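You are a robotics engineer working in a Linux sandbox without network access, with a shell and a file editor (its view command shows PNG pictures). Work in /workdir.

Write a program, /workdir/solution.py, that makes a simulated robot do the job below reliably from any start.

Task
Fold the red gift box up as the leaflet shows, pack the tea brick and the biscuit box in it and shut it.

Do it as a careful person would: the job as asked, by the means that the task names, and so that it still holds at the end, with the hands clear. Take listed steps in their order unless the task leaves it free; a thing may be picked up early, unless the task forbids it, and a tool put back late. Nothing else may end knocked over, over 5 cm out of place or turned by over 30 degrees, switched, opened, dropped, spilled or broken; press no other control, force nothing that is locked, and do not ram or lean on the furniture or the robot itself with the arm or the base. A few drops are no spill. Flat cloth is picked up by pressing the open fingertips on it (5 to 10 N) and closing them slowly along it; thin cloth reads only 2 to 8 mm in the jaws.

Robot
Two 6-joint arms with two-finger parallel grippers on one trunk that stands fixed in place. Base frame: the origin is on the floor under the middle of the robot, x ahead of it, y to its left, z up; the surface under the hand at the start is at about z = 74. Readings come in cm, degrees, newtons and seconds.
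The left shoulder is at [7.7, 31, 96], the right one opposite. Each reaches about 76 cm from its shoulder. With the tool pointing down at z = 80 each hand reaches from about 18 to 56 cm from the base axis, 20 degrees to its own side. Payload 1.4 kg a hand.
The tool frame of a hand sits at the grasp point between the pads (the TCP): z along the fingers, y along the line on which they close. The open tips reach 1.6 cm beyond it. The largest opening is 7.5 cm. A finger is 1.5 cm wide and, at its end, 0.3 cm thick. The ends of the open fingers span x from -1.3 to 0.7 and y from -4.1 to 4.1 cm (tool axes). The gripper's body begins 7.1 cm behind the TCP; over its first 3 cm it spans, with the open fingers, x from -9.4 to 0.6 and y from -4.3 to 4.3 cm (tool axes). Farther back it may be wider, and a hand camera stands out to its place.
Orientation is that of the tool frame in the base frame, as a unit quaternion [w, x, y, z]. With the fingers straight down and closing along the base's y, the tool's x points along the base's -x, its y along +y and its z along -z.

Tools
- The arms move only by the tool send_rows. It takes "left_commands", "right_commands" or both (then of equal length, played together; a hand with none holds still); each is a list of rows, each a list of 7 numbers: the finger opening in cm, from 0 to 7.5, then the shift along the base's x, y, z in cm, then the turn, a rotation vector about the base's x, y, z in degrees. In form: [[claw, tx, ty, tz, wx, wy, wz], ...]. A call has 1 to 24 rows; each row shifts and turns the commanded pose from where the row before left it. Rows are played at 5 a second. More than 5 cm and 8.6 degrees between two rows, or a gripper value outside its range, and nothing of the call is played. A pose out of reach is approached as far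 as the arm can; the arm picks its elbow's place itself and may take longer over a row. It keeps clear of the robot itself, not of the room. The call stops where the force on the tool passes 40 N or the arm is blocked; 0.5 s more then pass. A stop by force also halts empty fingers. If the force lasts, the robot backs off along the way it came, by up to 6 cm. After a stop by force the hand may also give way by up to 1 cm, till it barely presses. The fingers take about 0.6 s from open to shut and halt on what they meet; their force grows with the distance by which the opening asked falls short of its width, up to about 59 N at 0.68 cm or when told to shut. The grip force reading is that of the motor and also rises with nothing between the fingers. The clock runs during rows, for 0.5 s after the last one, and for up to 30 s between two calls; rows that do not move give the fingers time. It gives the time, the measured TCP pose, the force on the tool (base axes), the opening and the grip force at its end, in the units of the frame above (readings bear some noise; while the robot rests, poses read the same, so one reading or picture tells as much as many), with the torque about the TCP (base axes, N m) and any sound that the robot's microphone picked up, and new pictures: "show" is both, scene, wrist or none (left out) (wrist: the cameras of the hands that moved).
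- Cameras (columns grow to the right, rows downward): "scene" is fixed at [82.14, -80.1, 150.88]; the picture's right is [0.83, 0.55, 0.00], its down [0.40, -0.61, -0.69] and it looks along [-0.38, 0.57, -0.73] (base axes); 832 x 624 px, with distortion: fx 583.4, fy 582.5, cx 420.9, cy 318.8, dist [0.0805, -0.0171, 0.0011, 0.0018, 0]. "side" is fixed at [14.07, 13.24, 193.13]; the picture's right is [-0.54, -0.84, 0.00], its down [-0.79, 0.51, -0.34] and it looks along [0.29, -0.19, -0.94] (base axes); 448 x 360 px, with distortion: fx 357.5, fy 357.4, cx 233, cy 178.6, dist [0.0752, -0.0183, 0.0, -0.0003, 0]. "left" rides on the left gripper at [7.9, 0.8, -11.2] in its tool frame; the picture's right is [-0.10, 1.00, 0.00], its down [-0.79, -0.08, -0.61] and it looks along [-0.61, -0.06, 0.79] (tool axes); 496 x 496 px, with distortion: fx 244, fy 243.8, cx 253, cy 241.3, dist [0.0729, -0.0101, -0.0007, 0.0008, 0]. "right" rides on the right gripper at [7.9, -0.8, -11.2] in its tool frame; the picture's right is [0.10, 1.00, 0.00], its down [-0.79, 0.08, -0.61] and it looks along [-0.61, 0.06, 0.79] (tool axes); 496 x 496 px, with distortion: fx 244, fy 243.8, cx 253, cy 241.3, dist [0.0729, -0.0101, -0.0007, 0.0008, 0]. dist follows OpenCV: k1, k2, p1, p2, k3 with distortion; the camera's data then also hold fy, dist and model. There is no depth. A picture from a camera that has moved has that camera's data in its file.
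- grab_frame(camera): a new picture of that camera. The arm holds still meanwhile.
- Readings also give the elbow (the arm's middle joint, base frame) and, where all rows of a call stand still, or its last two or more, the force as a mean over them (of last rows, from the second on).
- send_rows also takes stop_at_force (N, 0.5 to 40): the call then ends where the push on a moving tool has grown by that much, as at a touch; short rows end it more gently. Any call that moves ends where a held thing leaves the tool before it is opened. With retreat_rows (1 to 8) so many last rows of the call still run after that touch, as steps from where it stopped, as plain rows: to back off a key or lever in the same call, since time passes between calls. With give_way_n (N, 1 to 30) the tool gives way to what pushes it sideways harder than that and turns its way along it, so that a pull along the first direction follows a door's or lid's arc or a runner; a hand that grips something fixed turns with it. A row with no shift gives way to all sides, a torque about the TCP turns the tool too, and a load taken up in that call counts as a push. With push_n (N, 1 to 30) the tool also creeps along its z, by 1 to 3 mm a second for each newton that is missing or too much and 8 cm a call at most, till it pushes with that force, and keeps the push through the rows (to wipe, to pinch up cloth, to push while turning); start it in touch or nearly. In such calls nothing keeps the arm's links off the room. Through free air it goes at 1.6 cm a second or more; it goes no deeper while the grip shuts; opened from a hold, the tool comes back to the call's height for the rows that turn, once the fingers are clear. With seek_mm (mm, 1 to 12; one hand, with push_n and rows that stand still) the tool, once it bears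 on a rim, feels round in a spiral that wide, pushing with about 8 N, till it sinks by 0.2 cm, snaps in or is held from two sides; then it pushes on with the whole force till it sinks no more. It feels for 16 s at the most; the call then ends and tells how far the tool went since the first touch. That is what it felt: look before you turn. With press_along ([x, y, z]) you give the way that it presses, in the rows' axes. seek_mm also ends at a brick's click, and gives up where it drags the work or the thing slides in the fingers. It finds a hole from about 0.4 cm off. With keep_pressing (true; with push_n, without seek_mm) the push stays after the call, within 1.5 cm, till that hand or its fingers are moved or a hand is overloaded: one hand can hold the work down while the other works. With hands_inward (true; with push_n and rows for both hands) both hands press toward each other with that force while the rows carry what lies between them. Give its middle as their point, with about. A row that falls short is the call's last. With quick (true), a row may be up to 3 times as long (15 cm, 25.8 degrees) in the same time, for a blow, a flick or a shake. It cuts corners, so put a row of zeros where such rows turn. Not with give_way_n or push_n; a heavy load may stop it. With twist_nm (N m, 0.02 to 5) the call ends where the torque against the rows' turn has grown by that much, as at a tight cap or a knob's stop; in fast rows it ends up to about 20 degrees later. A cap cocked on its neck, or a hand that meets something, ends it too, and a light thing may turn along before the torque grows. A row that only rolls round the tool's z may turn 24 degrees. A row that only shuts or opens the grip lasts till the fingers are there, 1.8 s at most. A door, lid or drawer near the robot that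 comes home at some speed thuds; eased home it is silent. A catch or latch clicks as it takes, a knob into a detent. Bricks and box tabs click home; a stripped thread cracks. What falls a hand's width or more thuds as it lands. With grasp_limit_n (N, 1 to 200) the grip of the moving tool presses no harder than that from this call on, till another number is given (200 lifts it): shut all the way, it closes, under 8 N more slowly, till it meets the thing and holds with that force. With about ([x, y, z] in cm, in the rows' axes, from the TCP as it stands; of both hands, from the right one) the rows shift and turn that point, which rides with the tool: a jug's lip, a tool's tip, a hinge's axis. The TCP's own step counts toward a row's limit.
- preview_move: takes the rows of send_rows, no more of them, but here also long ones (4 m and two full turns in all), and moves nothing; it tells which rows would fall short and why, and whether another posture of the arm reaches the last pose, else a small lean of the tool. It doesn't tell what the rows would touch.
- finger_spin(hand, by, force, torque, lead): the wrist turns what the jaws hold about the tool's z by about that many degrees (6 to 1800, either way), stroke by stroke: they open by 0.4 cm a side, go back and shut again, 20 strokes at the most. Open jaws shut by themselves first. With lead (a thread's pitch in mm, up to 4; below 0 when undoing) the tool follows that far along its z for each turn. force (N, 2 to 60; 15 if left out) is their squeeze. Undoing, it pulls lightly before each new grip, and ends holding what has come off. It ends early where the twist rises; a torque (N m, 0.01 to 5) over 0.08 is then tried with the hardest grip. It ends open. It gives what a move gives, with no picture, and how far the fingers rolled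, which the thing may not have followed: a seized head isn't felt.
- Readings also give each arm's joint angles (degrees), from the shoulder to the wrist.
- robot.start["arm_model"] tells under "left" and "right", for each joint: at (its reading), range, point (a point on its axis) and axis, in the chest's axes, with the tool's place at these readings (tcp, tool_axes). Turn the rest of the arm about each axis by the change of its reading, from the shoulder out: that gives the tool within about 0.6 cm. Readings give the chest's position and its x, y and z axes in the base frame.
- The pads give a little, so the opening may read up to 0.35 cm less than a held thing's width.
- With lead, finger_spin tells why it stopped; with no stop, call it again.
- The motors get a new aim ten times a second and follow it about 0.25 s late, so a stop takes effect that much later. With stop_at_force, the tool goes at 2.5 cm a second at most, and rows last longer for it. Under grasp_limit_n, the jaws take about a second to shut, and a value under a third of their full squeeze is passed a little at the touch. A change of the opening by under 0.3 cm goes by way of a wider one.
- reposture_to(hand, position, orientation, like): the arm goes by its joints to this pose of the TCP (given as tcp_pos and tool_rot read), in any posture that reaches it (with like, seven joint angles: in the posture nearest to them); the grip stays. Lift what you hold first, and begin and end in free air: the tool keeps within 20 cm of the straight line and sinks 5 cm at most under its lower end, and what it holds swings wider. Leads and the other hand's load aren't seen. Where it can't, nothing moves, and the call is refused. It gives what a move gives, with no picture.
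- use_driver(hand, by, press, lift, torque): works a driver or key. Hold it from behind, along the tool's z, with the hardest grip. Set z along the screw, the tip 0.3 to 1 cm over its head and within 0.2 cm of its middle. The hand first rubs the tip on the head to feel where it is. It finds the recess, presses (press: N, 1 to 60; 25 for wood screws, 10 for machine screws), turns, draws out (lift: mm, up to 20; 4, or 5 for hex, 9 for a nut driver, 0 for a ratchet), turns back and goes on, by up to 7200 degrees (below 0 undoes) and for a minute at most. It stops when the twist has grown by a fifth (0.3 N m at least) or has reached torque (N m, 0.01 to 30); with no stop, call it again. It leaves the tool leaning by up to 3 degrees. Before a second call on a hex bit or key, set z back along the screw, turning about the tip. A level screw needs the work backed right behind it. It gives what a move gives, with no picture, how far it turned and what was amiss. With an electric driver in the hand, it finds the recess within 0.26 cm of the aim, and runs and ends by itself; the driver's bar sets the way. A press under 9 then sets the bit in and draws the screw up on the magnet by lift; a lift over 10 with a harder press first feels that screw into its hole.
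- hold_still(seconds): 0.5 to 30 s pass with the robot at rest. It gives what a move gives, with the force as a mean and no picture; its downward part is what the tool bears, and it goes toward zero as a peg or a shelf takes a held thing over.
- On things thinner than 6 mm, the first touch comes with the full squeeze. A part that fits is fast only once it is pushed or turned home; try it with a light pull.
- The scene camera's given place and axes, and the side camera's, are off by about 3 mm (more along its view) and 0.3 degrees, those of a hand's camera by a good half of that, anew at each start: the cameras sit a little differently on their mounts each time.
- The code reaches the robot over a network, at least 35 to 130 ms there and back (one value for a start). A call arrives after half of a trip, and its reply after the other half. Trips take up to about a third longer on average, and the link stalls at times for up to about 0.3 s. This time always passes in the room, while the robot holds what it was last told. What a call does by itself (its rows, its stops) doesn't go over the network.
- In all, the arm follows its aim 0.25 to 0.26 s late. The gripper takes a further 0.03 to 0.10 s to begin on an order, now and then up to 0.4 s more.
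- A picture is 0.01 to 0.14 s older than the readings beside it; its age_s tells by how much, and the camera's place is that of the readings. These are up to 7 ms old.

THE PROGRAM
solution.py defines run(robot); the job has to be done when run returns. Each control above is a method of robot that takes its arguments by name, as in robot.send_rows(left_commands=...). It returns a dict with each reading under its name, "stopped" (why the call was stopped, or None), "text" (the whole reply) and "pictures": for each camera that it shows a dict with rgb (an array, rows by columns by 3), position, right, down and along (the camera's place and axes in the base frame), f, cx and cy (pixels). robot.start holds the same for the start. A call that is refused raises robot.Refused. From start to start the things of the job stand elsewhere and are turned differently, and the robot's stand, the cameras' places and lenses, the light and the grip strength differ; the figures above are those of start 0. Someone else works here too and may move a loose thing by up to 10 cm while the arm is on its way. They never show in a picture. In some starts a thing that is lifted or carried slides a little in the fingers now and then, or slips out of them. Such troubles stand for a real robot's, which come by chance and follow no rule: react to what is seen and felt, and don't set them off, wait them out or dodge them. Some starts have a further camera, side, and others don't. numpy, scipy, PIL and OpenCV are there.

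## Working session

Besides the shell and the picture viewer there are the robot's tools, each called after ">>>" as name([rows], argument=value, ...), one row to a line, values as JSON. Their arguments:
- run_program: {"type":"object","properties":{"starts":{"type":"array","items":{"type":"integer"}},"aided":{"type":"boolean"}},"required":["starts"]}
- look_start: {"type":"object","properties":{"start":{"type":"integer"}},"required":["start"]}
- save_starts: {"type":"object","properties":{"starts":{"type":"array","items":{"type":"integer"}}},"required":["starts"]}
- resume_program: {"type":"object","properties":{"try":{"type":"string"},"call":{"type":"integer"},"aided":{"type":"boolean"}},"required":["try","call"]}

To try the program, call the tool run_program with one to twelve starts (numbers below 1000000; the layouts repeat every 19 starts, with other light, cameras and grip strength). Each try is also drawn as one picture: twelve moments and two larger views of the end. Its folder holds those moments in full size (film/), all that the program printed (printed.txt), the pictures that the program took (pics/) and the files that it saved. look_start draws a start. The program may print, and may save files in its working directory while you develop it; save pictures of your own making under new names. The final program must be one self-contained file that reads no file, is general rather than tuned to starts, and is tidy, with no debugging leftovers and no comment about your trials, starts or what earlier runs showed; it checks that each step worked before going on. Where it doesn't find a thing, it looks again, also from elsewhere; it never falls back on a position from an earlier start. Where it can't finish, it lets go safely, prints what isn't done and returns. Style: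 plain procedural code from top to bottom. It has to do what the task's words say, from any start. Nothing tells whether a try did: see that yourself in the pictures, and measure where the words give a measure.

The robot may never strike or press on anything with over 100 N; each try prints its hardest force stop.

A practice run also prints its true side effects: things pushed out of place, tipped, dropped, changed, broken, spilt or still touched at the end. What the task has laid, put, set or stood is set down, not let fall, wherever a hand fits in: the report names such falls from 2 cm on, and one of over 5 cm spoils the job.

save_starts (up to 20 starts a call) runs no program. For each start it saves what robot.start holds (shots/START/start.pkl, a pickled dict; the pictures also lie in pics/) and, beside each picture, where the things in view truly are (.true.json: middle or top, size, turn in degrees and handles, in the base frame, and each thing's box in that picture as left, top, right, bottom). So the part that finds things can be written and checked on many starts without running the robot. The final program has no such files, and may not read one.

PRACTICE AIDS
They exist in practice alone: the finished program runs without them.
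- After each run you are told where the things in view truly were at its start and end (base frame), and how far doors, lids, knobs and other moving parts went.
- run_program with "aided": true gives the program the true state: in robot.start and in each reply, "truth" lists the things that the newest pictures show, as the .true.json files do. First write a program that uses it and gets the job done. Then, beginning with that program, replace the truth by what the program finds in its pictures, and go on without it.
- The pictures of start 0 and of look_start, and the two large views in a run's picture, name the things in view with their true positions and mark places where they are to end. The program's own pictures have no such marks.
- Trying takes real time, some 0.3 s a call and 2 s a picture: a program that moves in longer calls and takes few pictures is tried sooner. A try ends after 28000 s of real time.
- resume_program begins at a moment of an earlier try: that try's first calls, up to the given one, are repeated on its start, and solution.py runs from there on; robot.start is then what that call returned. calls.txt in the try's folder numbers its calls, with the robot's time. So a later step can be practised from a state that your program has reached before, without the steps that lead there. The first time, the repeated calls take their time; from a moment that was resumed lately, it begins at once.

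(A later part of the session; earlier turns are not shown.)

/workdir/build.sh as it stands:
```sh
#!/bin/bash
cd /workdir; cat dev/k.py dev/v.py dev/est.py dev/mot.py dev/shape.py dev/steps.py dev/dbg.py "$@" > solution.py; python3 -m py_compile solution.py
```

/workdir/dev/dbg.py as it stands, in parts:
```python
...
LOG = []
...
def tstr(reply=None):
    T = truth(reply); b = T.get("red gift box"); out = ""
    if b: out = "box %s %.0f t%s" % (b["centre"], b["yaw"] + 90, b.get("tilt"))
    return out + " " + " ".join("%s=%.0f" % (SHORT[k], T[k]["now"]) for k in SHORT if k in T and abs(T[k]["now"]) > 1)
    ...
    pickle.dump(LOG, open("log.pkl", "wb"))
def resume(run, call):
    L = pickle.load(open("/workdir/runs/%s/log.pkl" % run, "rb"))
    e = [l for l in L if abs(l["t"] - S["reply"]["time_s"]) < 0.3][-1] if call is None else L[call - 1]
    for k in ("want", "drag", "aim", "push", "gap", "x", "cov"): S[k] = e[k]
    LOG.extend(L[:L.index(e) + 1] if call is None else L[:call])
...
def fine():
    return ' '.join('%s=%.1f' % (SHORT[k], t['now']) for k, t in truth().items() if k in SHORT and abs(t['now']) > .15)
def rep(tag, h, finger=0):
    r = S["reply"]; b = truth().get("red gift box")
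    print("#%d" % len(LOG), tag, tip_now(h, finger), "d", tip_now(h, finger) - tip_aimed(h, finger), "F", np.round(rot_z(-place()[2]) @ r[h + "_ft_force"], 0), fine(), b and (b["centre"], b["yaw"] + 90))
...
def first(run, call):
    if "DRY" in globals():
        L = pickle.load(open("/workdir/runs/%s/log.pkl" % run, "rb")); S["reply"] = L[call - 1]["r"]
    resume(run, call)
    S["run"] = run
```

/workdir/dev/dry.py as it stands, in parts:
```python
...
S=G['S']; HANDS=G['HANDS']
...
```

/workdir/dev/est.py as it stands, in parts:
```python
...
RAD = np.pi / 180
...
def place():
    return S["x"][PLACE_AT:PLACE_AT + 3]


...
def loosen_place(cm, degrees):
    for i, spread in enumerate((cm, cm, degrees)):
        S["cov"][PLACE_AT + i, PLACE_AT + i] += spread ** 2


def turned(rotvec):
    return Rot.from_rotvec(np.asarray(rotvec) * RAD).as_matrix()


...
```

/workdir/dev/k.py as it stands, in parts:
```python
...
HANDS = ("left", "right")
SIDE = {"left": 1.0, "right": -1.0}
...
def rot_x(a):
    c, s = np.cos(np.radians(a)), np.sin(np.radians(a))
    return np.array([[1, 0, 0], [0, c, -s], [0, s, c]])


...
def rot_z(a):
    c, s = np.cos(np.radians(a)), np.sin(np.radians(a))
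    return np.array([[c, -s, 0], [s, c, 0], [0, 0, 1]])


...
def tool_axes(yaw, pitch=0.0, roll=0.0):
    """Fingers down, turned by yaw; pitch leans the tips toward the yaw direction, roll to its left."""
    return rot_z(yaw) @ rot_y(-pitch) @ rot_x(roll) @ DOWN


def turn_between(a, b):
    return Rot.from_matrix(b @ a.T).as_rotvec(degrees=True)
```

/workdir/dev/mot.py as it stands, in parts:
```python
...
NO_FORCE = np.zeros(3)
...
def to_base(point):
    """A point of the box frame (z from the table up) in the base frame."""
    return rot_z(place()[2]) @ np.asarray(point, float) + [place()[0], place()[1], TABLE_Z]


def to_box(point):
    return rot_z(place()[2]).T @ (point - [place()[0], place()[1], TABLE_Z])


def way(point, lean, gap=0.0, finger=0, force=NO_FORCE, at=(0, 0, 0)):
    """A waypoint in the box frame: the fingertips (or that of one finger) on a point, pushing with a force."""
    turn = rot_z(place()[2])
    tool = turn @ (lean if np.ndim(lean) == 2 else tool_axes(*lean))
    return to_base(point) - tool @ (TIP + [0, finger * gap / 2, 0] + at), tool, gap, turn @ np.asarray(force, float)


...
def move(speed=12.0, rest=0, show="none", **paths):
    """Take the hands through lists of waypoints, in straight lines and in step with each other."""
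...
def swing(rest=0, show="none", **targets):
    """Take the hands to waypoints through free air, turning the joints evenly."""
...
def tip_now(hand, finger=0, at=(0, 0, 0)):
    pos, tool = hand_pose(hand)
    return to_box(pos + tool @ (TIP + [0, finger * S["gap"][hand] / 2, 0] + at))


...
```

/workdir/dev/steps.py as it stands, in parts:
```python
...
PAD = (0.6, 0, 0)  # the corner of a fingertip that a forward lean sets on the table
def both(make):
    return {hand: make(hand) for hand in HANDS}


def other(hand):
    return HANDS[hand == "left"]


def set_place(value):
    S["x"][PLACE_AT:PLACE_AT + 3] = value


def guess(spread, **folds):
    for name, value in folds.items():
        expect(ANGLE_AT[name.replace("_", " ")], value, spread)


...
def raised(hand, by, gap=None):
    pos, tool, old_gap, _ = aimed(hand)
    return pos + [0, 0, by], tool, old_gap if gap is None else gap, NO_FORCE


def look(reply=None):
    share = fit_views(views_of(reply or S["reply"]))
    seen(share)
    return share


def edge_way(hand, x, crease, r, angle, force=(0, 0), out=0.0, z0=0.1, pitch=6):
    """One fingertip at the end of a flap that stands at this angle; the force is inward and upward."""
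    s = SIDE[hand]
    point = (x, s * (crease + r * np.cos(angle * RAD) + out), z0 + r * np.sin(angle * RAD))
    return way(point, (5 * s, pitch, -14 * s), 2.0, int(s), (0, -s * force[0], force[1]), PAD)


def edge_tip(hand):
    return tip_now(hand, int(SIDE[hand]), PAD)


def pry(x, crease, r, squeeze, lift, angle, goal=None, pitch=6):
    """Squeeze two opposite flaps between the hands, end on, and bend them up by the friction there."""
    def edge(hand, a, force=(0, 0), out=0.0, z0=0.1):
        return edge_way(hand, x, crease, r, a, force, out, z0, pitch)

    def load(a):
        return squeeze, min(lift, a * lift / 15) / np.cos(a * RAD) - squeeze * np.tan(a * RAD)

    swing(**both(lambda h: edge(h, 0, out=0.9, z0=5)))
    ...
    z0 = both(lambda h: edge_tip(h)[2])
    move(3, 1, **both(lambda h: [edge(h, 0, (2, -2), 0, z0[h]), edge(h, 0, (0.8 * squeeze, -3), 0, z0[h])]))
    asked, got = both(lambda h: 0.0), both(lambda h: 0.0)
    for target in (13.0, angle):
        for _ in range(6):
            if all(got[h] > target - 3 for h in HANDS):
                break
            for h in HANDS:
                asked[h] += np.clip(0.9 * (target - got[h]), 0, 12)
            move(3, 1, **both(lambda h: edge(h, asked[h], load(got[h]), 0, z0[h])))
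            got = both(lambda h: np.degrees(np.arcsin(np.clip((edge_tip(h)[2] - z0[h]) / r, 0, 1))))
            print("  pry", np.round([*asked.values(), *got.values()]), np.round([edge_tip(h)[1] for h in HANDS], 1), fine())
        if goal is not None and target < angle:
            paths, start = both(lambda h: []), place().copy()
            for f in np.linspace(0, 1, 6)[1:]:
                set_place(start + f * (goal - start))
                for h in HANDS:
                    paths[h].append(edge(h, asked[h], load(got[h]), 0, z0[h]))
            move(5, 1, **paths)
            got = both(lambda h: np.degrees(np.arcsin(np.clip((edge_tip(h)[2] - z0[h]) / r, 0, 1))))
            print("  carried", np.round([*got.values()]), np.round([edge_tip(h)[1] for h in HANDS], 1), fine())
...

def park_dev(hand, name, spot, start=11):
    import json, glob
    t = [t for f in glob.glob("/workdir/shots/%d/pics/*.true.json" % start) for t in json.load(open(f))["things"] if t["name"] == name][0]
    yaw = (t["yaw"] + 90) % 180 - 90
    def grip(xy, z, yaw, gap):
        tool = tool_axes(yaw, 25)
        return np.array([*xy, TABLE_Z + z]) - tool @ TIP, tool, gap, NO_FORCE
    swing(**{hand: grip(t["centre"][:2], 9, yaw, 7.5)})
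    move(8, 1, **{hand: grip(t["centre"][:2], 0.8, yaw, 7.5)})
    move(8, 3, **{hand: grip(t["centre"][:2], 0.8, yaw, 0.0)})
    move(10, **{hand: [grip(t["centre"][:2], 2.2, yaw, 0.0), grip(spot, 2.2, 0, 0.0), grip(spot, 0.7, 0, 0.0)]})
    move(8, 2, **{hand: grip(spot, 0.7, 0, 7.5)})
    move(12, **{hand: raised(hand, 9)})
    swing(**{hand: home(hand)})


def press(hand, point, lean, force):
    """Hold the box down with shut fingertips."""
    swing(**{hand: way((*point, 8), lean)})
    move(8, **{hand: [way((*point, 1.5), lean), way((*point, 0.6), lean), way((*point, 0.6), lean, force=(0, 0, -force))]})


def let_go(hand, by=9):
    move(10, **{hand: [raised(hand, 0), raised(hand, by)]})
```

```bash
cd /workdir; python3 - <<'E'
s=open('dev/steps.py').read()
s=s.replace('''    return way(point, (5 * s, pitch, -14 * s), 2.0, int(s), (0, -s * force[0], force[1]), PAD)''',
'''    tool = rot_x(s * 0.6 * min(angle, 30)) @ tool_axes(5 * s, pitch, -8 * s)
    return way(point, tool, 3.4, int(s), (0, -s * force[0], force[1]), PAD)''')
s=s.replace("np.clip(0.9 * (target - got[h]), 0, 12)","np.clip(0.9 * (target - got[h]), 0, 8)")
s=s.replace('''np.round([edge_tip(h)[1] for h in HANDS], 1), fine())
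        if goal''','''np.round([edge_tip(h)[1] for h in HANDS], 1), *[np.round((rot_z(-place()[2]) @ S["reply"][h + "_ft_force"])[1:]) for h in HANDS], fine())
        if goal''')
open('dev/steps.py','w').write(s)
E
cat > dev/e.py <<'E'
def main():
    first('022_start11',24)
    pry(8.5,9.5,5.47,13,2,34,np.array([37,12,0.]))
    guess(5,left_back_ear=10,right_back_ear=10)
    look()
E
./build.sh dev/e.py; python3 dev/dry.py 11
```

```text
TROUBLE a pose lies out of the right arm's reach [ 39.  82.  14.  83. 103.  43.]
dry calls 8 time 74
CMD -1.0 wrist wrist 1 | move(3, 1, **both(lambda h: edge(h, asked[h], load(got[h]), 0, z0[h]))
```

>>> resume_program(try="022_start11", call=14, aided=true)

```text
start 11: the program ran to its end; ended at 43 s after 1 calls; force stops 1, the hardest at 40 N; side effects: tea brick is still touched; picture: runs/023_start11/film.png
truly, at the start (base frame, cm): red gift box middle [37.1, 5.5, 74.1], turned -77.0 degrees; tea brick middle [39.8, 43.6, 75.0], turned 19.0 degrees; red gift box inside top [37.5, 5.6, 74.3], turned -77.0 degrees; biscuit box middle [48.0, -23.2, 74.9], turned -136.0 degrees; red gift box left inner wall middle [32.4, 25.1, 74.1], turned to 0.0 degrees (shut 90.0, open 0.0); red gift box left wall top middle [33.2, 21.7, 74.1], turned to 0.0 degrees (shut 90.0, open 0.0); red gift box right inner wall middle [41.7, -14.2, 74.1], turned to 0.0 degrees (shut 90.0, open 0.0); red gift box left outer wall middle [34.1, 18.2, 74.1], turned to -0.0 degrees (shut 90.0, open 0.0); red gift box left front ear middle [25.5, 15.2, 74.1], turned to -0.0 degrees (shut 90.0, open 0.0); red gift box right wall top middle [40.9, -10.8, 74.1], turned to 0.0 degrees (shut 90.0, open 0.0); red gift box right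 front ear middle [31.1, -8.4, 74.1], turned to -0.0 degrees (shut 90.0, open 0.0); red gift box left back ear middle [43.1, 19.4, 74.1], turned to 0.0 degrees (shut 90.0, open 0.0)
truly, at the end (base frame, cm): red gift box middle [37.1, 5.5, 74.1], turned -77.0 degrees; tea brick middle [61.3, 45.0, 75.1], turned 43.0 degrees; red gift box inside top [37.5, 5.6, 74.3], turned -77.0 degrees; biscuit box middle [48.0, -23.2, 74.9], turned -136.0 degrees; red gift box right back ear middle [48.7, -4.2, 74.1], turned to 0.0 degrees (shut 90.0, open 0.0); red gift box right wall top middle [40.9, -10.8, 74.1], turned to 0.0 degrees (shut 90.0, open 0.0); red gift box right inner wall middle [41.7, -14.2, 74.1], turned to 0.0 degrees (shut 90.0, open 0.0); red gift box right outer wall middle [40.1, -7.3, 74.1], turned to -0.0 degrees (shut 90.0, open 0.0); red gift box right lid wing middle [57.4, -1.1, 74.1], turned to 0.0 degrees (shut 90.0, open 0.0); red gift box right front ear middle [31.1, -8.4, 74.1], turned to -0.0 degrees (shut 90.0, open 0.0); red gift box back wall middle [46.0, 7.6, 74.1], turned to -0.0 degrees (shut 90.0, open 0.0); red gift box lid middle [54.7, 9.7, 74.1], turned to -0.0 degrees (shut 90.0, open 0.0); red gift box left lid wing middle [52.2, 20.5, 74.1], turned to 0.0 degrees (shut 90.0, open 0.0); red gift box front wall middle [28.2, 3.4, 74.1], turned to 0.0 degrees (shut 90.0, open 0.0); red gift box tuck flap middle [63.1, 11.6, 74.1], turned to -0.0 degrees (shut 90.0, open 0.0); red gift box left back ear middle [43.1, 19.4, 74.1], turned to 0.0 degrees (shut 90.0, open 0.0)
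truly, parts that move: red gift box left inner wall turns from 90 (shut) to 0 (open) degrees: 0 at the start, 0 to 0 on the way, 0 at the end; red gift box left wall top turns from 90 (shut) to 0 (open) degrees: 0 at the start, 0 to 0 on the way, 0 at the end; red gift box right inner wall turns from 90 (shut) to 0 (open) degrees: 0 at the start, 0 to 0 on the way, 0 at the end; red gift box left outer wall turns from 90 (shut) to 0 (open) degrees: -0 at the start, -0 to -0 on the way, -0 at the end; red gift box left front ear turns from 90 (shut) to 0 (open) degrees: -0 at the start, -0 to -0 on the way, -0 at the end; red gift box right wall top turns from 90 (shut) to 0 (open) degrees: 0 at the start, 0 to 0 on the way, 0 at the end; red gift box right front ear turns from 90 (shut) to 0 (open) degrees: -0 at the start, -0 to -0 on the way, -0 at the end; red gift box left back ear turns from 90 (shut) to 0 (open) degrees: 0 at the start, 0 to 0 on the way, 0 at the end
TROUBLE stopped in row 13 (left hand): the force on the tool passed its limit at 40 N (the readings are from after the stop); the commanded pose is now the measured one
```

```bash
cd /workdir; cut -c1-60 runs/022_start11/calls.txt | sed -n '1,3p;9,12p;23,26p;34,40p'
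python3 - <<'E'
s=open('dev/dbg.py').read()
s=s.replace('''    resume(run, call)
    S["run"] = run''','''    resume(run, call)
    assert abs(LOG[-1]["t"] - S["reply"]["time_s"]) < 0.5, (LOG[-1]["t"], S["reply"]["time_s"])''')
open('dev/dbg.py','w').write(s)
E
```

```text
1 3.9 s send_rows
2 6.5 s send_rows
3 10.8 s send_rows
9 28.9 s send_rows
10 31.5 s send_rows
11 33.9 s send_rows
12 35.9 s send_rows
23 57.6 s send_rows
24 59.5 s send_rows
25 62.8 s send_rows
26 64.6 s send_rows
34 76.8 s send_rows
```

```bash
cd /workdir; sed -i 's/rot_x(s \* 0.6 \* min(angle, 30))/rot_x(s * 0.5 * min(angle, 20))/' dev/steps.py
cat > dev/e.py <<'E'
def main():
    first('022_start11',24)
    pry(8.5,9.5,5.47,13,2,34,np.array([36.5,11,0.]),15)
    guess(5,left_back_ear=10,right_back_ear=10)
    look()
E
./build.sh dev/e.py; python3 dev/dry.py 11
```

```text
dry calls 11 time 78
CMD 0.4 grip grip 0 | move(3, 1, **both(lambda h: edge(h, asked[h], load(got[h]), 0, z0[h]))
```

```bash
cd /workdir; sed -i 's/tool_axes(5 \* s, pitch, -8 \* s)/tool_axes(5 * s, pitch, -10 * s)/; s/return way(point, tool, 3.4,/return way(point, tool, 2.6,/' dev/steps.py; sed -i 's/5.47,13,2,34/5.47,12.5,2,34/' dev/e.py
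./build.sh dev/e.py; python3 dev/dry.py 11
```

```text
dry calls 11 time 78
```

>>> resume_program(try="022_start11", call=24, aided=true)

```text
start 11: the program crashed; ended at 61 s after 0 calls; force stops 0; side effects: none; picture: runs/024_start11/film.png
truly, at the start (base frame, cm): red gift box middle [37.1, 5.5, 74.1], turned -77.0 degrees; tea brick middle [39.8, 43.6, 75.0], turned 19.0 degrees; red gift box inside top [37.5, 5.6, 74.3], turned -77.0 degrees; biscuit box middle [48.0, -23.2, 74.9], turned -136.0 degrees; red gift box left inner wall middle [32.4, 25.1, 74.1], turned to 0.0 degrees (shut 90.0, open 0.0); red gift box left wall top middle [33.2, 21.7, 74.1], turned to 0.0 degrees (shut 90.0, open 0.0); red gift box right inner wall middle [41.7, -14.2, 74.1], turned to 0.0 degrees (shut 90.0, open 0.0); red gift box left outer wall middle [34.1, 18.2, 74.1], turned to -0.0 degrees (shut 90.0, open 0.0); red gift box left front ear middle [25.5, 15.2, 74.1], turned to -0.0 degrees (shut 90.0, open 0.0); red gift box right wall top middle [40.9, -10.8, 74.1], turned to 0.0 degrees (shut 90.0, open 0.0); red gift box right front ear middle [31.1, -8.4, 74.1], turned to -0.0 degrees (shut 90.0, open 0.0); red gift box left back ear middle [43.1, 19.4, 74.1], turned to 0.0 degrees (shut 90.0, open 0.0)
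truly, at the end (base frame, cm): red gift box middle [37.1, 5.5, 74.1], turned -77.0 degrees; tea brick middle [44.9, 45.8, 75.0], turned 0.0 degrees; red gift box inside top [37.5, 5.6, 74.3], turned -77.0 degrees; biscuit box middle [45.0, -42.6, 74.9], turned -180.0 degrees; red gift box left inner wall middle [32.4, 25.1, 74.1], turned to 0.0 degrees (shut 90.0, open 0.0); red gift box left wall top middle [33.2, 21.7, 74.1], turned to 0.0 degrees (shut 90.0, open 0.0); red gift box left outer wall middle [34.1, 18.2, 74.1], turned to -0.0 degrees (shut 90.0, open 0.0); red gift box left front ear middle [25.5, 15.2, 74.1], turned to -0.0 degrees (shut 90.0, open 0.0); red gift box left back ear middle [43.1, 19.4, 74.1], turned to 0.0 degrees (shut 90.0, open 0.0); red gift box right inner wall middle [41.7, -14.2, 74.1], turned to 0.0 degrees (shut 90.0, open 0.0); red gift box right front ear middle [31.1, -8.4, 74.1], turned to -0.0 degrees (shut 90.0, open 0.0); red gift box right wall top middle [40.9, -10.8, 74.1], turned to 0.0 degrees (shut 90.0, open 0.0); red gift box left lid wing middle [52.2, 20.5, 74.1], turned to 0.0 degrees (shut 90.0, open 0.0); red gift box right outer wall middle [40.1, -7.3, 74.1], turned to -0.0 degrees (shut 90.0, open 0.0); red gift box front wall middle [28.2, 3.4, 74.1], turned to 0.0 degrees (shut 90.0, open 0.0); red gift box back wall middle [46.0, 7.6, 74.1], turned to -0.0 degrees (shut 90.0, open 0.0)
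truly, parts that move: red gift box left inner wall turns from 90 (shut) to 0 (open) degrees: 0 at the start, 0 to 0 on the way, 0 at the end; red gift box left wall top turns from 90 (shut) to 0 (open) degrees: 0 at the start, 0 to 0 on the way, 0 at the end; red gift box right inner wall turns from 90 (shut) to 0 (open) degrees: 0 at the start, 0 to 0 on the way, 0 at the end; red gift box left outer wall turns from 90 (shut) to 0 (open) degrees: -0 at the start, -0 to -0 on the way, -0 at the end; red gift box left front ear turns from 90 (shut) to 0 (open) degrees: -0 at the start, -0 to -0 on the way, -0 at the end; red gift box right wall top turns from 90 (shut) to 0 (open) degrees: 0 at the start, 0 to 0 on the way, 0 at the end; red gift box right front ear turns from 90 (shut) to 0 (open) degrees: -0 at the start, -0 to -0 on the way, -0 at the end; red gift box left back ear turns from 90 (shut) to 0 (open) degrees: 0 at the start, 0 to 0 on the way, 0 at the end
Traceback (most recent call last):
  File "solution.py", line 750, in run
    main()
    ~~~~^^
  File "solution.py", line 791, in main
    first('022_start11',24)
    ~~~~~^^^^^^^^^^^^^^^^^^
  File "solution.py", line 789, in first
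    assert abs(LOG[-1]["t"] - S["reply"]["time_s"]) < 0.5, (LOG[-1]["t"], S["reply"]["time_s"])
           ^^^^^^^^^^^^^^^^^^^^^^^^^^^^^^^^^^^^^^^^^^^^^^
AssertionError: (59.5, 60.5)
```

```bash
cd /workdir; sed -i 's/    assert abs(LOG\[-1\]\["t"\] - S\["reply"\]\["time_s"\]) < 0.5, /    assert all(np.linalg.norm(read_pose(LOG[-1]["r"], h)[0] - read_pose(S["reply"], h)[0]) < 0.5 for h in HANDS), /' dev/dbg.py; ./build.sh dev/e.py; python3 dev/dry.py 11
```

```text
dry calls 11 time 78
```

>>> resume_program(try="022_start11", call=24, aided=true)

```text
start 11: the program ran to its end; ended at 81 s after 13 calls; force stops 0; side effects: none; picture: runs/025_start11/film.png
truly, at the start (base frame, cm): red gift box middle [37.1, 5.5, 74.1], turned -77.0 degrees; tea brick middle [39.8, 43.6, 75.0], turned 19.0 degrees; red gift box inside top [37.5, 5.6, 74.3], turned -77.0 degrees; biscuit box middle [48.0, -23.2, 74.9], turned -136.0 degrees; red gift box left inner wall middle [32.4, 25.1, 74.1], turned to 0.0 degrees (shut 90.0, open 0.0); red gift box left wall top middle [33.2, 21.7, 74.1], turned to 0.0 degrees (shut 90.0, open 0.0); red gift box right inner wall middle [41.7, -14.2, 74.1], turned to 0.0 degrees (shut 90.0, open 0.0); red gift box left outer wall middle [34.1, 18.2, 74.1], turned to -0.0 degrees (shut 90.0, open 0.0); red gift box left front ear middle [25.5, 15.2, 74.1], turned to -0.0 degrees (shut 90.0, open 0.0); red gift box right wall top middle [40.9, -10.8, 74.1], turned to 0.0 degrees (shut 90.0, open 0.0); red gift box right front ear middle [31.1, -8.4, 74.1], turned to -0.0 degrees (shut 90.0, open 0.0); red gift box left back ear middle [43.1, 19.4, 74.1], turned to 0.0 degrees (shut 90.0, open 0.0)
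truly, at the end (base frame, cm): red gift box middle [36.6, 11.0, 74.2], turned -86.0 degrees; tea brick middle [44.9, 45.8, 75.0], turned 0.0 degrees; red gift box inside top [37.0, 11.0, 74.3], turned -86.0 degrees; biscuit box middle [45.0, -42.6, 74.9], turned -180.0 degrees; red gift box left back ear middle [44.7, 23.8, 74.2], turned to 0.4 degrees (shut 90.0, open 0.0); red gift box right back ear middle [46.5, -0.4, 74.1], turned to -0.0 degrees (shut 90.0, open 0.0); red gift box left lid wing middle [53.9, 23.4, 74.2], turned to 0.2 degrees (shut 90.0, open 0.0); red gift box left outer wall middle [35.6, 24.1, 74.2], turned to 0.1 degrees (shut 90.0, open 0.0); red gift box left wall top middle [35.4, 27.6, 74.2], turned to 0.0 degrees (shut 90.0, open 0.0); red gift box right outer wall middle [37.5, -2.1, 74.2], turned to 0.0 degrees (shut 90.0, open 0.0); red gift box right wall top middle [37.8, -5.6, 74.2], turned to -0.0 degrees (shut 90.0, open 0.0); red gift box left inner wall middle [35.1, 31.2, 74.2], turned to 0.0 degrees (shut 90.0, open 0.0); red gift box right inner wall middle [38.1, -9.2, 74.2], turned to -0.0 degrees (shut 90.0, open 0.0); red gift box right lid wing middle [55.5, 1.2, 74.2], turned to 0.1 degrees (shut 90.0, open 0.0); red gift box back wall middle [45.7, 11.7, 74.2], turned to -0.0 degrees (shut 90.0, open 0.0); red gift box lid middle [54.7, 12.3, 74.1], turned to 0.0 degrees (shut 90.0, open 0.0)
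truly, parts that move: red gift box left inner wall turns from 90 (shut) to 0 (open) degrees: 0 at the start, 0 to 0 on the way, 0 at the end; red gift box left wall top turns from 90 (shut) to 0 (open) degrees: 0 at the start, 0 to 0 on the way, 0 at the end; red gift box right inner wall turns from 90 (shut) to 0 (open) degrees: 0 at the start, 0 to 0 on the way, -0 at the end; red gift box left outer wall turns from 90 (shut) to 0 (open) degrees: -0 at the start, -0 to 0.1 on the way, 0.1 at the end; red gift box left front ear turns from 90 (shut) to 0 (open) degrees: -0 at the start, -0 to -0 on the way, -0 at the end; red gift box right wall top turns from 90 (shut) to 0 (open) degrees: 0 at the start, 0 to 0 on the way, -0 at the end; red gift box right front ear turns from 90 (shut) to 0 (open) degrees: -0 at the start, -0 to 0.1 on the way, 0.1 at the end; red gift box left back ear turns from 90 (shut) to 0 (open) degrees: 0 at the start, 0 to 10.8 on the way, 0.4 at the end
  pry [8. 8. 9. 6.] [ 14.5 -14.2] [11. -1.] [-11.  -0.] RBe=3.9 LBe=6.9
  pry [11. 14. 13. 15.] [ 14.5 -14. ] [11.  0.] [-11.   2.] RBe=13.6 LBe=10.8
  carried [ 7. 18.] [ 14.  -14.4] LBe=4.4 RBe=15.0
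  pry [19. 22. 22. 46.] [ 9.  -6.7] [ 1. -2.] [-2.  1.] LBe=0.4 Lw=0.2
  pry [27. 22. 24.  5.] [ 8.5 -8. ] [ 0. -1.] [ 0. -0.] LBe=0.4 Lw=0.2
  pry [35. 30. 29. 54.] [ 8.  -6.3] [ 1. -1.] [-0. -1.] LBe=0.4 Lw=0.2
  pry [40. 30. 31.  5.] [ 7.9 -8.2] [ 1. -1.] [1. 1.] LBe=0.4 Lw=0.2
  pry [42. 38. 32. 63.] [ 7.8 -6.2] [-0. -1.] [-1. -1.] LBe=0.4 Lw=0.2
#37 look 0.79 [36.4 11.   4. ] ([36.6, 11.0], 4.0, 0)
```

```bash
cd /workdir; python3 - <<'E'
s=open('dev/steps.py').read()
a=s.index("def pry(x,"); b=s.index("def park_dev")
s=s[:a]+'''def take_edges(x, reach, pitch):
    """Set a fingertip of each hand on the table at opposite ends of the blank. Returns the table's height as felt."""
    def edge(hand, force=(0, 0), out=0.0, z0=0.0):
        return edge_way(hand, x, reach, 0, 0, force, out, z0, pitch)

    swing(**both(lambda h: edge(h, out=1.0, z0=5)))
    move(6, 1, **both(lambda h: [edge(h, out=1.0, z0=1.5), edge(h, (0, -2), 1.0)]))
    z0 = both(lambda h: edge_tip(h)[2])
    move(3, **both(lambda h: [edge(h, (2, -2), 0, z0[h]), edge(h, (6, -2), 0, z0[h])]))
    return z0


def carry(goal, z0, x, reach, pitch):
    paths, start = both(lambda h: []), place().copy()
    for f in np.linspace(0, 1, 6)[1:]:
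        set_place(start + f * (goal - start))
        for h in HANDS:
            paths[h].append(edge_way(h, x, reach, 0, 0, (6, -2), 0, z0[h], pitch))
    move(5, 1, **paths)


def pry(hands, z0, x, crease, r, squeeze, lift, angle, pitch):
    """Squeeze the blank end to end and bend flaps up by the friction on their ends."""
    def edge(hand, a, force=(0, 0), out=0.0):
        return edge_way(hand, x, crease, r, a, force, out, z0[hand], pitch)

    def load(a):
        return squeeze, min(lift, a * lift / 15) / np.cos(a * RAD) - squeeze * np.tan(a * RAD)

    move(3, 1, **both(lambda h: edge(h, 0, (squeeze, -3) if h in hands else (squeeze - 12, -14))))
    asked, got = {h: 0.0 for h in hands}, {h: 0.0 for h in hands}
    for _ in range(12):
        if all(got[h] > angle - 3 for h in hands):
            break
        for h in hands:
            asked[h] += np.clip(0.9 * (angle - got[h]), 0, 6)
        move(3, 1, **{h: edge(h, asked[h], load(got[h])) for h in hands})
        got = {h: np.degrees(np.arcsin(np.clip((edge_tip(h)[2] - z0[h]) / r, 0, 1))) for h in hands}
        print("  pry", np.round([*asked.values(), *got.values()], 1), np.round([edge_tip(h)[1] for h in HANDS], 1), *[np.round((rot_z(-place()[2]) @ S["reply"][h + "_ft_force"])) for h in hands], fine())
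        if edge_tip("left")[1] - edge_tip("right")[1] < sum(crease + r * np.cos(got.get(h, 0) * RAD) for h in HANDS) - 3:
            break
    move(4, **both(lambda h: [edge(h, got.get(h, 0)), edge(h, got.get(h, 0), out=2.5)]))
    move(12, 1, "both", **both(lambda h: raised(h, 8)))
    loosen_place(0.7, 2.5)


'''+s[b:]
open('dev/steps.py','w').write(s)
E
cat > dev/e.py <<'E'
def main():
    first('022_start11',24)
    z0=take_edges(8.3,14.97,8)
    carry(np.array([36.5,10,0.]),z0,8.3,14.97,8)
    print(len(LOG),[edge_tip(h) for h in HANDS],tstr())
    pry(['left'],z0,8.3,9.5,5.47,18,2,40,8)
    guess(5,left_back_ear=10,right_back_ear=0)
    look()
E
./build.sh dev/e.py; python3 dev/dry.py 11
```

```text
dry calls 14 time 80
```

>>> resume_program(try="022_start11", call=24, aided=true)

```text
start 11: the program ran to its end; ended at 77 s after 10 calls; force stops 0; side effects: none; picture: runs/026_start11/film.png
truly, at the start (base frame, cm): red gift box middle [37.1, 5.5, 74.1], turned -77.0 degrees; tea brick middle [39.8, 43.6, 75.0], turned 19.0 degrees; red gift box inside top [37.5, 5.6, 74.3], turned -77.0 degrees; biscuit box middle [48.0, -23.2, 74.9], turned -136.0 degrees; red gift box left inner wall middle [32.4, 25.1, 74.1], turned to 0.0 degrees (shut 90.0, open 0.0); red gift box left wall top middle [33.2, 21.7, 74.1], turned to 0.0 degrees (shut 90.0, open 0.0); red gift box right inner wall middle [41.7, -14.2, 74.1], turned to 0.0 degrees (shut 90.0, open 0.0); red gift box left outer wall middle [34.1, 18.2, 74.1], turned to -0.0 degrees (shut 90.0, open 0.0); red gift box left front ear middle [25.5, 15.2, 74.1], turned to -0.0 degrees (shut 90.0, open 0.0); red gift box right wall top middle [40.9, -10.8, 74.1], turned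 to 0.0 degrees (shut 90.0, open 0.0); red gift box right front ear middle [31.1, -8.4, 74.1], turned to -0.0 degrees (shut 90.0, open 0.0); red gift box left back ear middle [43.1, 19.4, 74.1], turned to 0.0 degrees (shut 90.0, open 0.0)
truly, at the end (base frame, cm): red gift box middle [37.0, 8.9, 74.1], turned -85.0 degrees; tea brick middle [44.9, 45.8, 75.0], turned 0.0 degrees; red gift box inside top [37.4, 8.9, 74.3], turned -85.0 degrees; biscuit box middle [45.0, -42.6, 74.9], turned -180.0 degrees; red gift box right back ear middle [47.0, -2.4, 74.2], turned to -0.0 degrees (shut 90.0, open 0.0); red gift box right wall top middle [38.4, -7.7, 74.2], turned to -0.0 degrees (shut 90.0, open 0.0); red gift box right outer wall middle [38.1, -4.2, 74.2], turned to 0.0 degrees (shut 90.0, open 0.0); red gift box left back ear middle [44.9, 21.7, 74.2], turned to 0.0 degrees (shut 90.0, open 0.0); red gift box right inner wall middle [38.7, -11.2, 74.2], turned to -0.0 degrees (shut 90.0, open 0.0); red gift box left wall top middle [35.6, 25.5, 74.2], turned to 0.0 degrees (shut 90.0, open 0.0); red gift box left lid wing middle [54.2, 21.5, 74.2], turned to 0.0 degrees (shut 90.0, open 0.0); red gift box left outer wall middle [35.9, 21.9, 74.2], turned to 0.0 degrees (shut 90.0, open 0.0); red gift box right lid wing middle [56.1, -0.6, 74.2], turned to 0.0 degrees (shut 90.0, open 0.0); red gift box left inner wall middle [35.3, 29.0, 74.2], turned to 0.0 degrees (shut 90.0, open 0.0); red gift box back wall middle [46.1, 9.7, 74.2], turned to 0.0 degrees (shut 90.0, open 0.0); red gift box right front ear middle [29.0, -3.9, 74.2], turned to 0.0 degrees (shut 90.0, open 0.0)
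truly, parts that move: red gift box left inner wall turns from 90 (shut) to 0 (open) degrees: 0 at the start, 0 to 0 on the way, 0 at the end; red gift box left wall top turns from 90 (shut) to 0 (open) degrees: 0 at the start, 0 to 0 on the way, 0 at the end; red gift box right inner wall turns from 90 (shut) to 0 (open) degrees: 0 at the start, 0 to 0 on the way, -0 at the end; red gift box left outer wall turns from 90 (shut) to 0 (open) degrees: -0 at the start, -0 to -0 on the way, 0 at the end; red gift box left front ear turns from 90 (shut) to 0 (open) degrees: -0 at the start, -0 to -0 on the way, -0 at the end; red gift box right wall top turns from 90 (shut) to 0 (open) degrees: 0 at the start, 0 to 0 on the way, -0 at the end; red gift box right front ear turns from 90 (shut) to 0 (open) degrees: -0 at the start, -0 to -0 on the way, 0 at the end; red gift box left back ear turns from 90 (shut) to 0 (open) degrees: 0 at the start, 0 to 7.8 on the way, 0 at the end
28 [array([ 7.37, 13.87,  0.19]), array([  9.58, -15.16,   0.09])] box [37.2, 8.7, 74.2] 5 t0 
  pry [6.  3.1] [ 13.6 -15.2] [-1. 13. -1.] LBe=0.3
  pry [12.  11.5] [ 13.5 -15.2] [-2. 14. -1.] LBe=7.8
  pry [18.  24.4] [  6.1 -15.2] [ 2. -2. -1.] 
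#34 look 0.75 [36.8  8.9  4.7] ([37.0, 8.9], 5.0, 0)
```

```bash
cd /workdir
python3 - <<'E'
s=open('dev/steps.py').read()
a=s.index("def edge_way("); b=s.index("def park_dev")
s=s[:a]+'''def edge_way(hand, x, crease, r, angle, force=(0, 0), out=0.0, z0=0.0, drag=NO_FORCE):
    """One fingertip at the end of a flap that stands at this angle; the force is inward and upward."""
    s = SIDE[hand]
    point = (x, s * (crease + r * np.cos(angle * RAD) + out), z0 + r * np.sin(angle * RAD))
    tool = rot_x(s * 0.4 * min(angle, 20)) @ tool_axes(7 * s, 5, -9 * s)
    return way(point, tool, 3.4, int(s), np.array([0, -s * force[0], force[1]]) + drag, PAD)


def edge_tip(hand):
    return tip_now(hand, int(SIDE[hand]), PAD)


def land_at_ends(x, reach):
    """Set a fingertip of each hand on the table at opposite ends of the blank."""
    swing(**both(lambda h: edge_way(h, x, reach, 0, 0, out=1.2, z0=5)))
    move(6, **both(lambda h: [edge_way(h, x, reach, 0, 0, out=1.2, z0=1.5), edge_way(h, x, reach, 0, 0, (0, -3), 1.2)]))


def leave_ends(x, reach):
    move(8, **both(lambda h: edge_way(h, x, reach, 0, 0, out=2.5, z0=max(edge_tip(h)[2], 0.3))))
    move(12, 1, "both", **both(lambda h: raised(h, 8)))
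    loosen_place(0.7, 2.5)


def carry(goal, x, reach):
    land_at_ends(x, reach)
    move(4, **both(lambda h: edge_way(h, x, reach, 0, 0, (6, -3))))
    paths, start = both(lambda h: []), place().copy()
    for f in np.linspace(0, 1, 6)[1:]:
        before = both(lambda h: to_base((x, SIDE[h] * reach, 0)))
        set_place(start + f * (goal - start))
        for h in HANDS:
            step = to_box(before[h]) - (x, SIDE[h] * reach, 0)
            paths[h].append(edge_way(h, x, reach, 0, 0, (6, -3), drag=-3.0 * step / max(np.linalg.norm(step), 0.2)))
    move(5, 1, **paths)
    leave_ends(x, reach)


def pry(x, crease, r, squeeze, lift, angle):
    """Squeeze the blank end to end and bend both flaps up by the friction on their ends."""
    def edge(hand, a, force):
        return edge_way(hand, x, crease, r, a, force, 0.0, z0[hand])

    def load(a):
        return squeeze, min(lift, a * lift / 15) / np.cos(a * RAD) - squeeze * np.tan(a * RAD)

    land_at_ends(x, crease + r)
    z0 = both(lambda h: 0.0)
    for target in (11, angle):
        move(3, 1, **both(lambda h: [edge(h, 0, (4, -5)), edge(h, 0, (squeeze, -5))]))
        z0 = both(lambda h: edge_tip(h)[2])
        print("  z0", np.round([*z0.values()], 2), np.round([edge_tip(h)[1] for h in HANDS], 1), fine())
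        asked, got = both(lambda h: 0.0), both(lambda h: 0.0)
        for _ in range(9):
            if all(got[h] > target - 3 for h in HANDS):
                break
            for h in HANDS:
                asked[h] += np.clip(0.9 * (target - got[h]), 0, 8)
            move(3, 1, **both(lambda h: edge(h, asked[h], load(got[h]))))
            got = both(lambda h: np.degrees(np.arcsin(np.clip((edge_tip(h)[2] - z0[h]) / r, 0, 1))))
            print("  pry", np.round([*got.values()], 1), np.round([edge_tip(h)[1] for h in HANDS], 1), *[np.round((rot_z(-place()[2]) @ S["reply"][h + "_ft_force"])) for h in HANDS], fine())
            if edge_tip("left")[1] - edge_tip("right")[1] < sum(crease + r * np.cos(got[h] * RAD) for h in HANDS) - 3:
                break
        if target < angle:
            move(3, **both(lambda h: [edge(h, 0, (squeeze, -1)), edge(h, 0, (0, -1)), edge_way(h, x, crease, r, 0, (-2, -2), 0.6)]))
            print("  rest", fine())
    move(3, **both(lambda h: [edge(h, got[h] - 15, load(got[h] - 15)), edge(h, got[h] - 15, (0, 0))]))
    leave_ends(x, crease + r)


'''+s[b:]
open('dev/steps.py','w').write(s)
E
cat > dev/e.py <<'E'
def main():
    first('022_start11',24)
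    carry(np.array([36,10,0.]),8.3,14.97)
    look()
    pry(8.3,9.5,5.47,9,2,36)
    guess(5,left_back_ear=10,right_back_ear=10)
    look()
E
./build.sh dev/e.py; python3 dev/dry.py 11
```

```text
dry calls 21 time 89
```

>>> resume_program(try="022_start11", call=24, aided=true)

```text
start 11: the program ran to its end; ended at 93 s after 23 calls; force stops 0; side effects: none; picture: runs/027_start11/film.png
truly, at the start (base frame, cm): red gift box middle [37.1, 5.5, 74.1], turned -77.0 degrees; tea brick middle [39.8, 43.6, 75.0], turned 19.0 degrees; red gift box inside top [37.5, 5.6, 74.3], turned -77.0 degrees; biscuit box middle [48.0, -23.2, 74.9], turned -136.0 degrees; red gift box left inner wall middle [32.4, 25.1, 74.1], turned to 0.0 degrees (shut 90.0, open 0.0); red gift box left wall top middle [33.2, 21.7, 74.1], turned to 0.0 degrees (shut 90.0, open 0.0); red gift box right inner wall middle [41.7, -14.2, 74.1], turned to 0.0 degrees (shut 90.0, open 0.0); red gift box left outer wall middle [34.1, 18.2, 74.1], turned to -0.0 degrees (shut 90.0, open 0.0); red gift box left front ear middle [25.5, 15.2, 74.1], turned to -0.0 degrees (shut 90.0, open 0.0); red gift box right wall top middle [40.9, -10.8, 74.1], turned to 0.0 degrees (shut 90.0, open 0.0); red gift box right front ear middle [31.1, -8.4, 74.1], turned to -0.0 degrees (shut 90.0, open 0.0); red gift box left back ear middle [43.1, 19.4, 74.1], turned to 0.0 degrees (shut 90.0, open 0.0)
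truly, at the end (base frame, cm): red gift box middle [36.1, 9.5, 74.2], turned -88.0 degrees; tea brick middle [44.9, 45.8, 75.0], turned 0.0 degrees; red gift box inside top [36.5, 9.5, 74.3], turned -88.0 degrees; biscuit box middle [45.0, -42.6, 74.9], turned -180.0 degrees; red gift box right back ear middle [45.5, -2.2, 74.9], turned to 15.8 degrees (shut 90.0, open 0.0); red gift box left back ear middle [44.7, 21.8, 74.9], turned to 15.5 degrees (shut 90.0, open 0.0); red gift box right wall top middle [36.7, -7.2, 74.2], turned to 0.0 degrees (shut 90.0, open 0.0); red gift box left wall top middle [35.6, 26.2, 74.2], turned to -0.0 degrees (shut 90.0, open 0.0); red gift box right outer wall middle [36.5, -3.6, 74.2], turned to 0.0 degrees (shut 90.0, open 0.0); red gift box left outer wall middle [35.7, 22.6, 74.2], turned to 0.0 degrees (shut 90.0, open 0.0); red gift box right inner wall middle [36.8, -10.7, 74.2], turned to -0.0 degrees (shut 90.0, open 0.0); red gift box left inner wall middle [35.5, 29.7, 74.2], turned to -0.0 degrees (shut 90.0, open 0.0); red gift box right lid wing middle [54.7, -1.0, 74.2], turned to 0.0 degrees (shut 90.0, open 0.0); red gift box left lid wing middle [54.0, 21.2, 74.2], turned to 0.0 degrees (shut 90.0, open 0.0); red gift box back wall middle [45.3, 9.8, 74.1], turned to -0.0 degrees (shut 90.0, open 0.0); red gift box right front ear middle [27.5, -2.9, 74.2], turned to 0.0 degrees (shut 90.0, open 0.0)
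truly, parts that move: red gift box left inner wall turns from 90 (shut) to 0 (open) degrees: 0 at the start, 0 to 0 on the way, -0 at the end; red gift box left wall top turns from 90 (shut) to 0 (open) degrees: 0 at the start, 0 to 0 on the way, -0 at the end; red gift box right inner wall turns from 90 (shut) to 0 (open) degrees: 0 at the start, 0 to 0 on the way, -0 at the end; red gift box left outer wall turns from 90 (shut) to 0 (open) degrees: -0 at the start, -0 to 0.1 on the way, 0 at the end; red gift box left front ear turns from 90 (shut) to 0 (open) degrees: -0 at the start, -0 to 0.1 on the way, 0.1 at the end; red gift box right wall top turns from 90 (shut) to 0 (open) degrees: 0 at the start, 0 to 0 on the way, 0 at the end; red gift box right front ear turns from 90 (shut) to 0 (open) degrees: -0 at the start, -0 to -0 on the way, 0 at the end; red gift box left back ear turns from 90 (shut) to 0 (open) degrees: 0 at the start, 0 to 34.5 on the way, 15.5 at the end
#30 look 0.73 [36.1  9.6  1.2] ([36.2, 9.7], 1.0, 0) 
  z0 [ 0.06 -0.03] [ 15.3 -13.8] 
  pry [ 5.4 12.9] [ 14.5 -14.5] [-0.  7. -2.] [ -3. -10.   0.] LBe=3.7 RBe=11.8
  pry [12.1 12.9] [ 14.4 -14.5] [ 0.  8. -1.] [-2. -9.  1.] LBe=10.6 RBe=11.8
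  rest LBe=0.2
  z0 [ 0.07 -0.01] [ 14.6 -14.5] 
  pry [ 6.1 14.5] [ 14.6 -14.4] [-1.  7. -2.] [-4. -9.  1.] LBe=4.6 RBe=13.7
  pry [17.7 19.7] [ 14.4 -14.2] [-2.  8. -0.] [-2. -8.  2.] LBe=16.9 RBe=19.1
  pry [26.4 32.5] [ 14.1 -13.8] [-0.  8.  1.] [-3. -9.  3.] LBe=25.0 RBe=32.1
  pry [32.5 32.1] [ 13.8 -13.8] [0. 8. 2.] [-1. -7.  4.] LBe=31.2 RBe=31.8
  pry [35.3 32.9] [ 13.7 -13.7] [-0.  8.  2.] [-3. -9.  4.] RBe=32.6 LBe=34.4
  pry [35.3 32.8] [ 13.7 -13.7] [0. 7. 2.] [-2. -9.  4.] RBe=32.6 LBe=34.5
  pry [35.4 37. ] [ 13.7 -13.5] [-0.  9.  3.] [ -3. -10.   4.] LBe=34.5 RBe=36.7
#47 look 0.76 [36.   9.4  1.8] ([36.1, 9.5], 2.0, 0) LBe 15/16 RBe 15/16
```

```bash
cd /workdir
python3 - <<'E'
s=open('dev/steps.py').read()
a=s.index("    land_at_ends(x, crease + r)\n    z0 ="); b=s.index("    move(3, **both(lambda h: [edge(h, got[h] - 15")
s=s[:a]+'''    land_at_ends(x, crease + r)
    move(3, 1, **both(lambda h: [edge_way(h, x, crease, r, 0, (inward, -5)) for inward in (4, squeeze)]))
    z0 = both(lambda h: edge_tip(h)[2])
    asked, got = both(lambda h: 0.0), both(lambda h: 0.0)
    for _ in range(9):
        for h in HANDS:
            asked[h] += np.clip(0.9 * (angle + 3 - got[h]), 0, 8)
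        move(3, 1, **both(lambda h: edge(h, asked[h], load(got[h]))))
        got = both(lambda h: np.degrees(np.arcsin(np.clip((edge_tip(h)[2] - z0[h]) / r, 0, 1))))
        print("  pry", np.round([*got.values()], 1), np.round([edge_tip(h)[1] for h in HANDS], 1), *[np.round((rot_z(-place()[2]) @ S["reply"][h + "_ft_force"])) for h in HANDS], fine())
        slipped = edge_tip("left")[1] - edge_tip("right")[1] < sum(crease + r * np.cos(got[h] * RAD) for h in HANDS) - 3
        if slipped or min(got.values()) > angle - 2:
            break
'''+s[b:]
s+='''

def about_back(angle, radius, y):
    """A point in the plane of the back wall at this angle, and the plane's normal."""
    c, n = np.cos(angle * RAD), np.sin(angle * RAD)
    return np.array([5.9 + radius * c, y, radius * n]), np.array([-n, 0, c])


def blend(a, b, share):
    return turned(turn_between(a, b) * share) @ a


def raise_back_by_ear(hand):
    s, lean = SIDE[hand], (15 * SIDE[hand], 0, -55 * SIDE[hand])

    def ramp(point, force=NO_FORCE):
        return way(point, lean, 7.5, int(s), force)

    press(other(hand), (3.5, 3 * s), (90 * s, 20, -40 * s), 20)
    swing(**{hand: ramp((11, 18 * s, 6))})
    move(6, **{hand: [ramp((10.6, 16.5 * s, 1.2)), ramp((10.3, 16 * s, 0.0), (0, 0, -2))]})
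    rep("landed", hand, int(s))
    move(4, 1, **{hand: [ramp((10.6, 13 * s, 0), (0, -3 * s, -2)), ramp((11.5, 10.1 * s, 0), (0, -6 * s, -1))]})
    rep("in", hand, int(s))
    for angle, y in ((8, 9.4), (18, 8.5), (28, 8.2), (38, 8.2)):
        point, normal = about_back(angle, 5.7, y * s)
        move(3, 1, **{hand: ramp(point - [0, 0, 0.7 * max(0, 9.5 - y)], normal * min(8, 2 + angle * 0.3) + [0, -4 * s, 0])})
        rep(angle, hand, int(s))
    move(5, **{hand: [ramp((11.3, 9 * s, 0.8)), ramp((11, 17.5 * s, 0.8))]})
    move(12, 0, "both", **{hand: raised(hand, 6)})


def raise_back_by_wing(hand, start, end):
    s = SIDE[hand]
    low, high = tool_axes(30 * s, 0, -55 * s), tool_axes(-95 * s, 50, 0)

    def behind(angle, y=11.3, force=0.0, off=0.0):
        point, normal = about_back(angle, 13.0, y * s)
        return way(point - normal * off, blend(low, high, np.clip((angle - 10) / 80, 0, 1)), 7.5, int(s), normal * force)

    swing(**{hand: behind(start, 18.5, off=-3)})
    move(6, **{hand: [behind(start, 16.5, off=1.5), behind(start, 11.3, off=1.5)]})
    rep("under", hand, int(s))
    for a in (40, 70, 95, end):
        move(8, 1, **{hand: [behind(b, force=2.8, off=1.5 * max(0, 1 - b / 90)) for b in np.linspace(start, a, 4)[1:]]})
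        rep(a, hand, int(s)); start = a
    move(8, **{hand: [behind(end - 15, force=1), behind(84), behind(84, 18)]})
'''
open('dev/steps.py','w').write(s)
E
cat > dev/e.py <<'E'
def main():
    first('027_start11',47)
    raise_back_by_ear('right')
    guess(6,back=13,right_back_ear=18); loosen_place(.3,1); look()
    let_go('left',2); move(8,left=[way((-.5,-2,1.5),(-90,20,42)),way((-.5,-2,.6),(-90,20,42),force=(0,0,-16))])
    raise_back_by_wing('right',13,112)
    let_go('left',3); move(12,1,'both',left=way((-8,12,14),(-60,15,10)))
    guess(6,back=86); guess(2,lid=1); loosen_place(.5,2); look()
E
./build.sh dev/e.py; python3 dev/dry.py 11
```

```text
dry calls 22 time 138
```

>>> resume_program(try="027_start11", call=47, aided=true)

```text
start 11: the program ran to its end; ended at 105 s after 5 calls; force stops 1, the hardest at 40 N; side effects: gift box is still touched; picture: runs/028_start11/film.png
truly, at the start (base frame, cm): red gift box middle [37.1, 5.5, 74.1], turned -77.0 degrees; tea brick middle [39.8, 43.6, 75.0], turned 19.0 degrees; red gift box inside top [37.5, 5.6, 74.3], turned -77.0 degrees; biscuit box middle [48.0, -23.2, 74.9], turned -136.0 degrees; red gift box left inner wall middle [32.4, 25.1, 74.1], turned to 0.0 degrees (shut 90.0, open 0.0); red gift box left wall top middle [33.2, 21.7, 74.1], turned to 0.0 degrees (shut 90.0, open 0.0); red gift box right inner wall middle [41.7, -14.2, 74.1], turned to 0.0 degrees (shut 90.0, open 0.0); red gift box left outer wall middle [34.1, 18.2, 74.1], turned to -0.0 degrees (shut 90.0, open 0.0); red gift box left front ear middle [25.5, 15.2, 74.1], turned to -0.0 degrees (shut 90.0, open 0.0); red gift box right wall top middle [40.9, -10.8, 74.1], turned to 0.0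 degrees (shut 90.0, open 0.0); red gift box right front ear middle [31.1, -8.4, 74.1], turned to -0.0 degrees (shut 90.0, open 0.0); red gift box left back ear middle [43.1, 19.4, 74.1], turned to 0.0 degrees (shut 90.0, open 0.0)
truly, at the end (base frame, cm): red gift box middle [36.2, 9.5, 74.2], turned -88.0 degrees; tea brick middle [44.9, 45.8, 75.0], turned 0.0 degrees; red gift box inside top [36.6, 9.5, 74.3], turned -88.0 degrees; biscuit box middle [45.0, -42.6, 74.9], turned -180.0 degrees; red gift box right back ear middle [45.7, -2.2, 74.9], turned to 15.6 degrees (shut 90.0, open 0.0); red gift box back wall middle [45.4, 9.8, 74.2], turned to -0.0 degrees (shut 90.0, open 0.0); red gift box right lid wing middle [54.8, -0.9, 74.2], turned to 0.0 degrees (shut 90.0, open 0.0); red gift box right outer wall middle [36.7, -3.6, 74.2], turned to 0.0 degrees (shut 90.0, open 0.0); red gift box front wall middle [27.1, 9.1, 74.1], turned to 0.0 degrees (shut 90.0, open 0.0); red gift box right wall top middle [36.9, -7.2, 74.2], turned to 0.0 degrees (shut 90.0, open 0.0); red gift box right inner wall middle [37.0, -10.7, 74.2], turned to 0.0 degrees (shut 90.0, open 0.0); red gift box right front ear middle [27.7, -3.0, 74.2], turned to 0.0 degrees (shut 90.0, open 0.0); red gift box left outer wall middle [35.7, 22.5, 74.2], turned to 0.0 degrees (shut 90.0, open 0.0); red gift box left back ear middle [44.7, 21.8, 74.8], turned to 14.6 degrees (shut 90.0, open 0.0); red gift box lid middle [54.4, 10.2, 74.2], turned to -0.0 degrees (shut 90.0, open 0.0); red gift box left front ear middle [26.7, 21.2, 74.2], turned to 0.0 degrees (shut 90.0, open 0.0)
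truly, parts that move: red gift box left inner wall turns from 90 (shut) to 0 (open) degrees: 0 at the start, 0 to 0 on the way, 0 at the end; red gift box left wall top turns from 90 (shut) to 0 (open) degrees: 0 at the start, 0 to 0 on the way, 0 at the end; red gift box right inner wall turns from 90 (shut) to 0 (open) degrees: 0 at the start, 0 to 0 on the way, 0 at the end; red gift box left outer wall turns from 90 (shut) to 0 (open) degrees: -0 at the start, -0 to -0 on the way, 0 at the end; red gift box left front ear turns from 90 (shut) to 0 (open) degrees: -0 at the start, -0 to -0 on the way, 0 at the end; red gift box right wall top turns from 90 (shut) to 0 (open) degrees: 0 at the start, 0 to 0 on the way, 0 at the end; red gift box right front ear turns from 90 (shut) to 0 (open) degrees: -0 at the start, -0 to -0 on the way, 0 at the end; red gift box left back ear turns from 90 (shut) to 0 (open) degrees: 0 at the start, -0.4 to 32.9 on the way, 14.6 at the end
#51 landed [ 10.35 -16.71   0.1 ] d [-0.06 -0.5   0.11] F [ 1. -5.  7.] RBe=15.6 LBe=14.6 ([36.2, 9.5, 74.1], 2.0)
TROUBLE stopped in row 6 (right hand): the force on the tool passed its limit at 40 N (the readings are from after the stop); the commanded pose is now the measured one
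```

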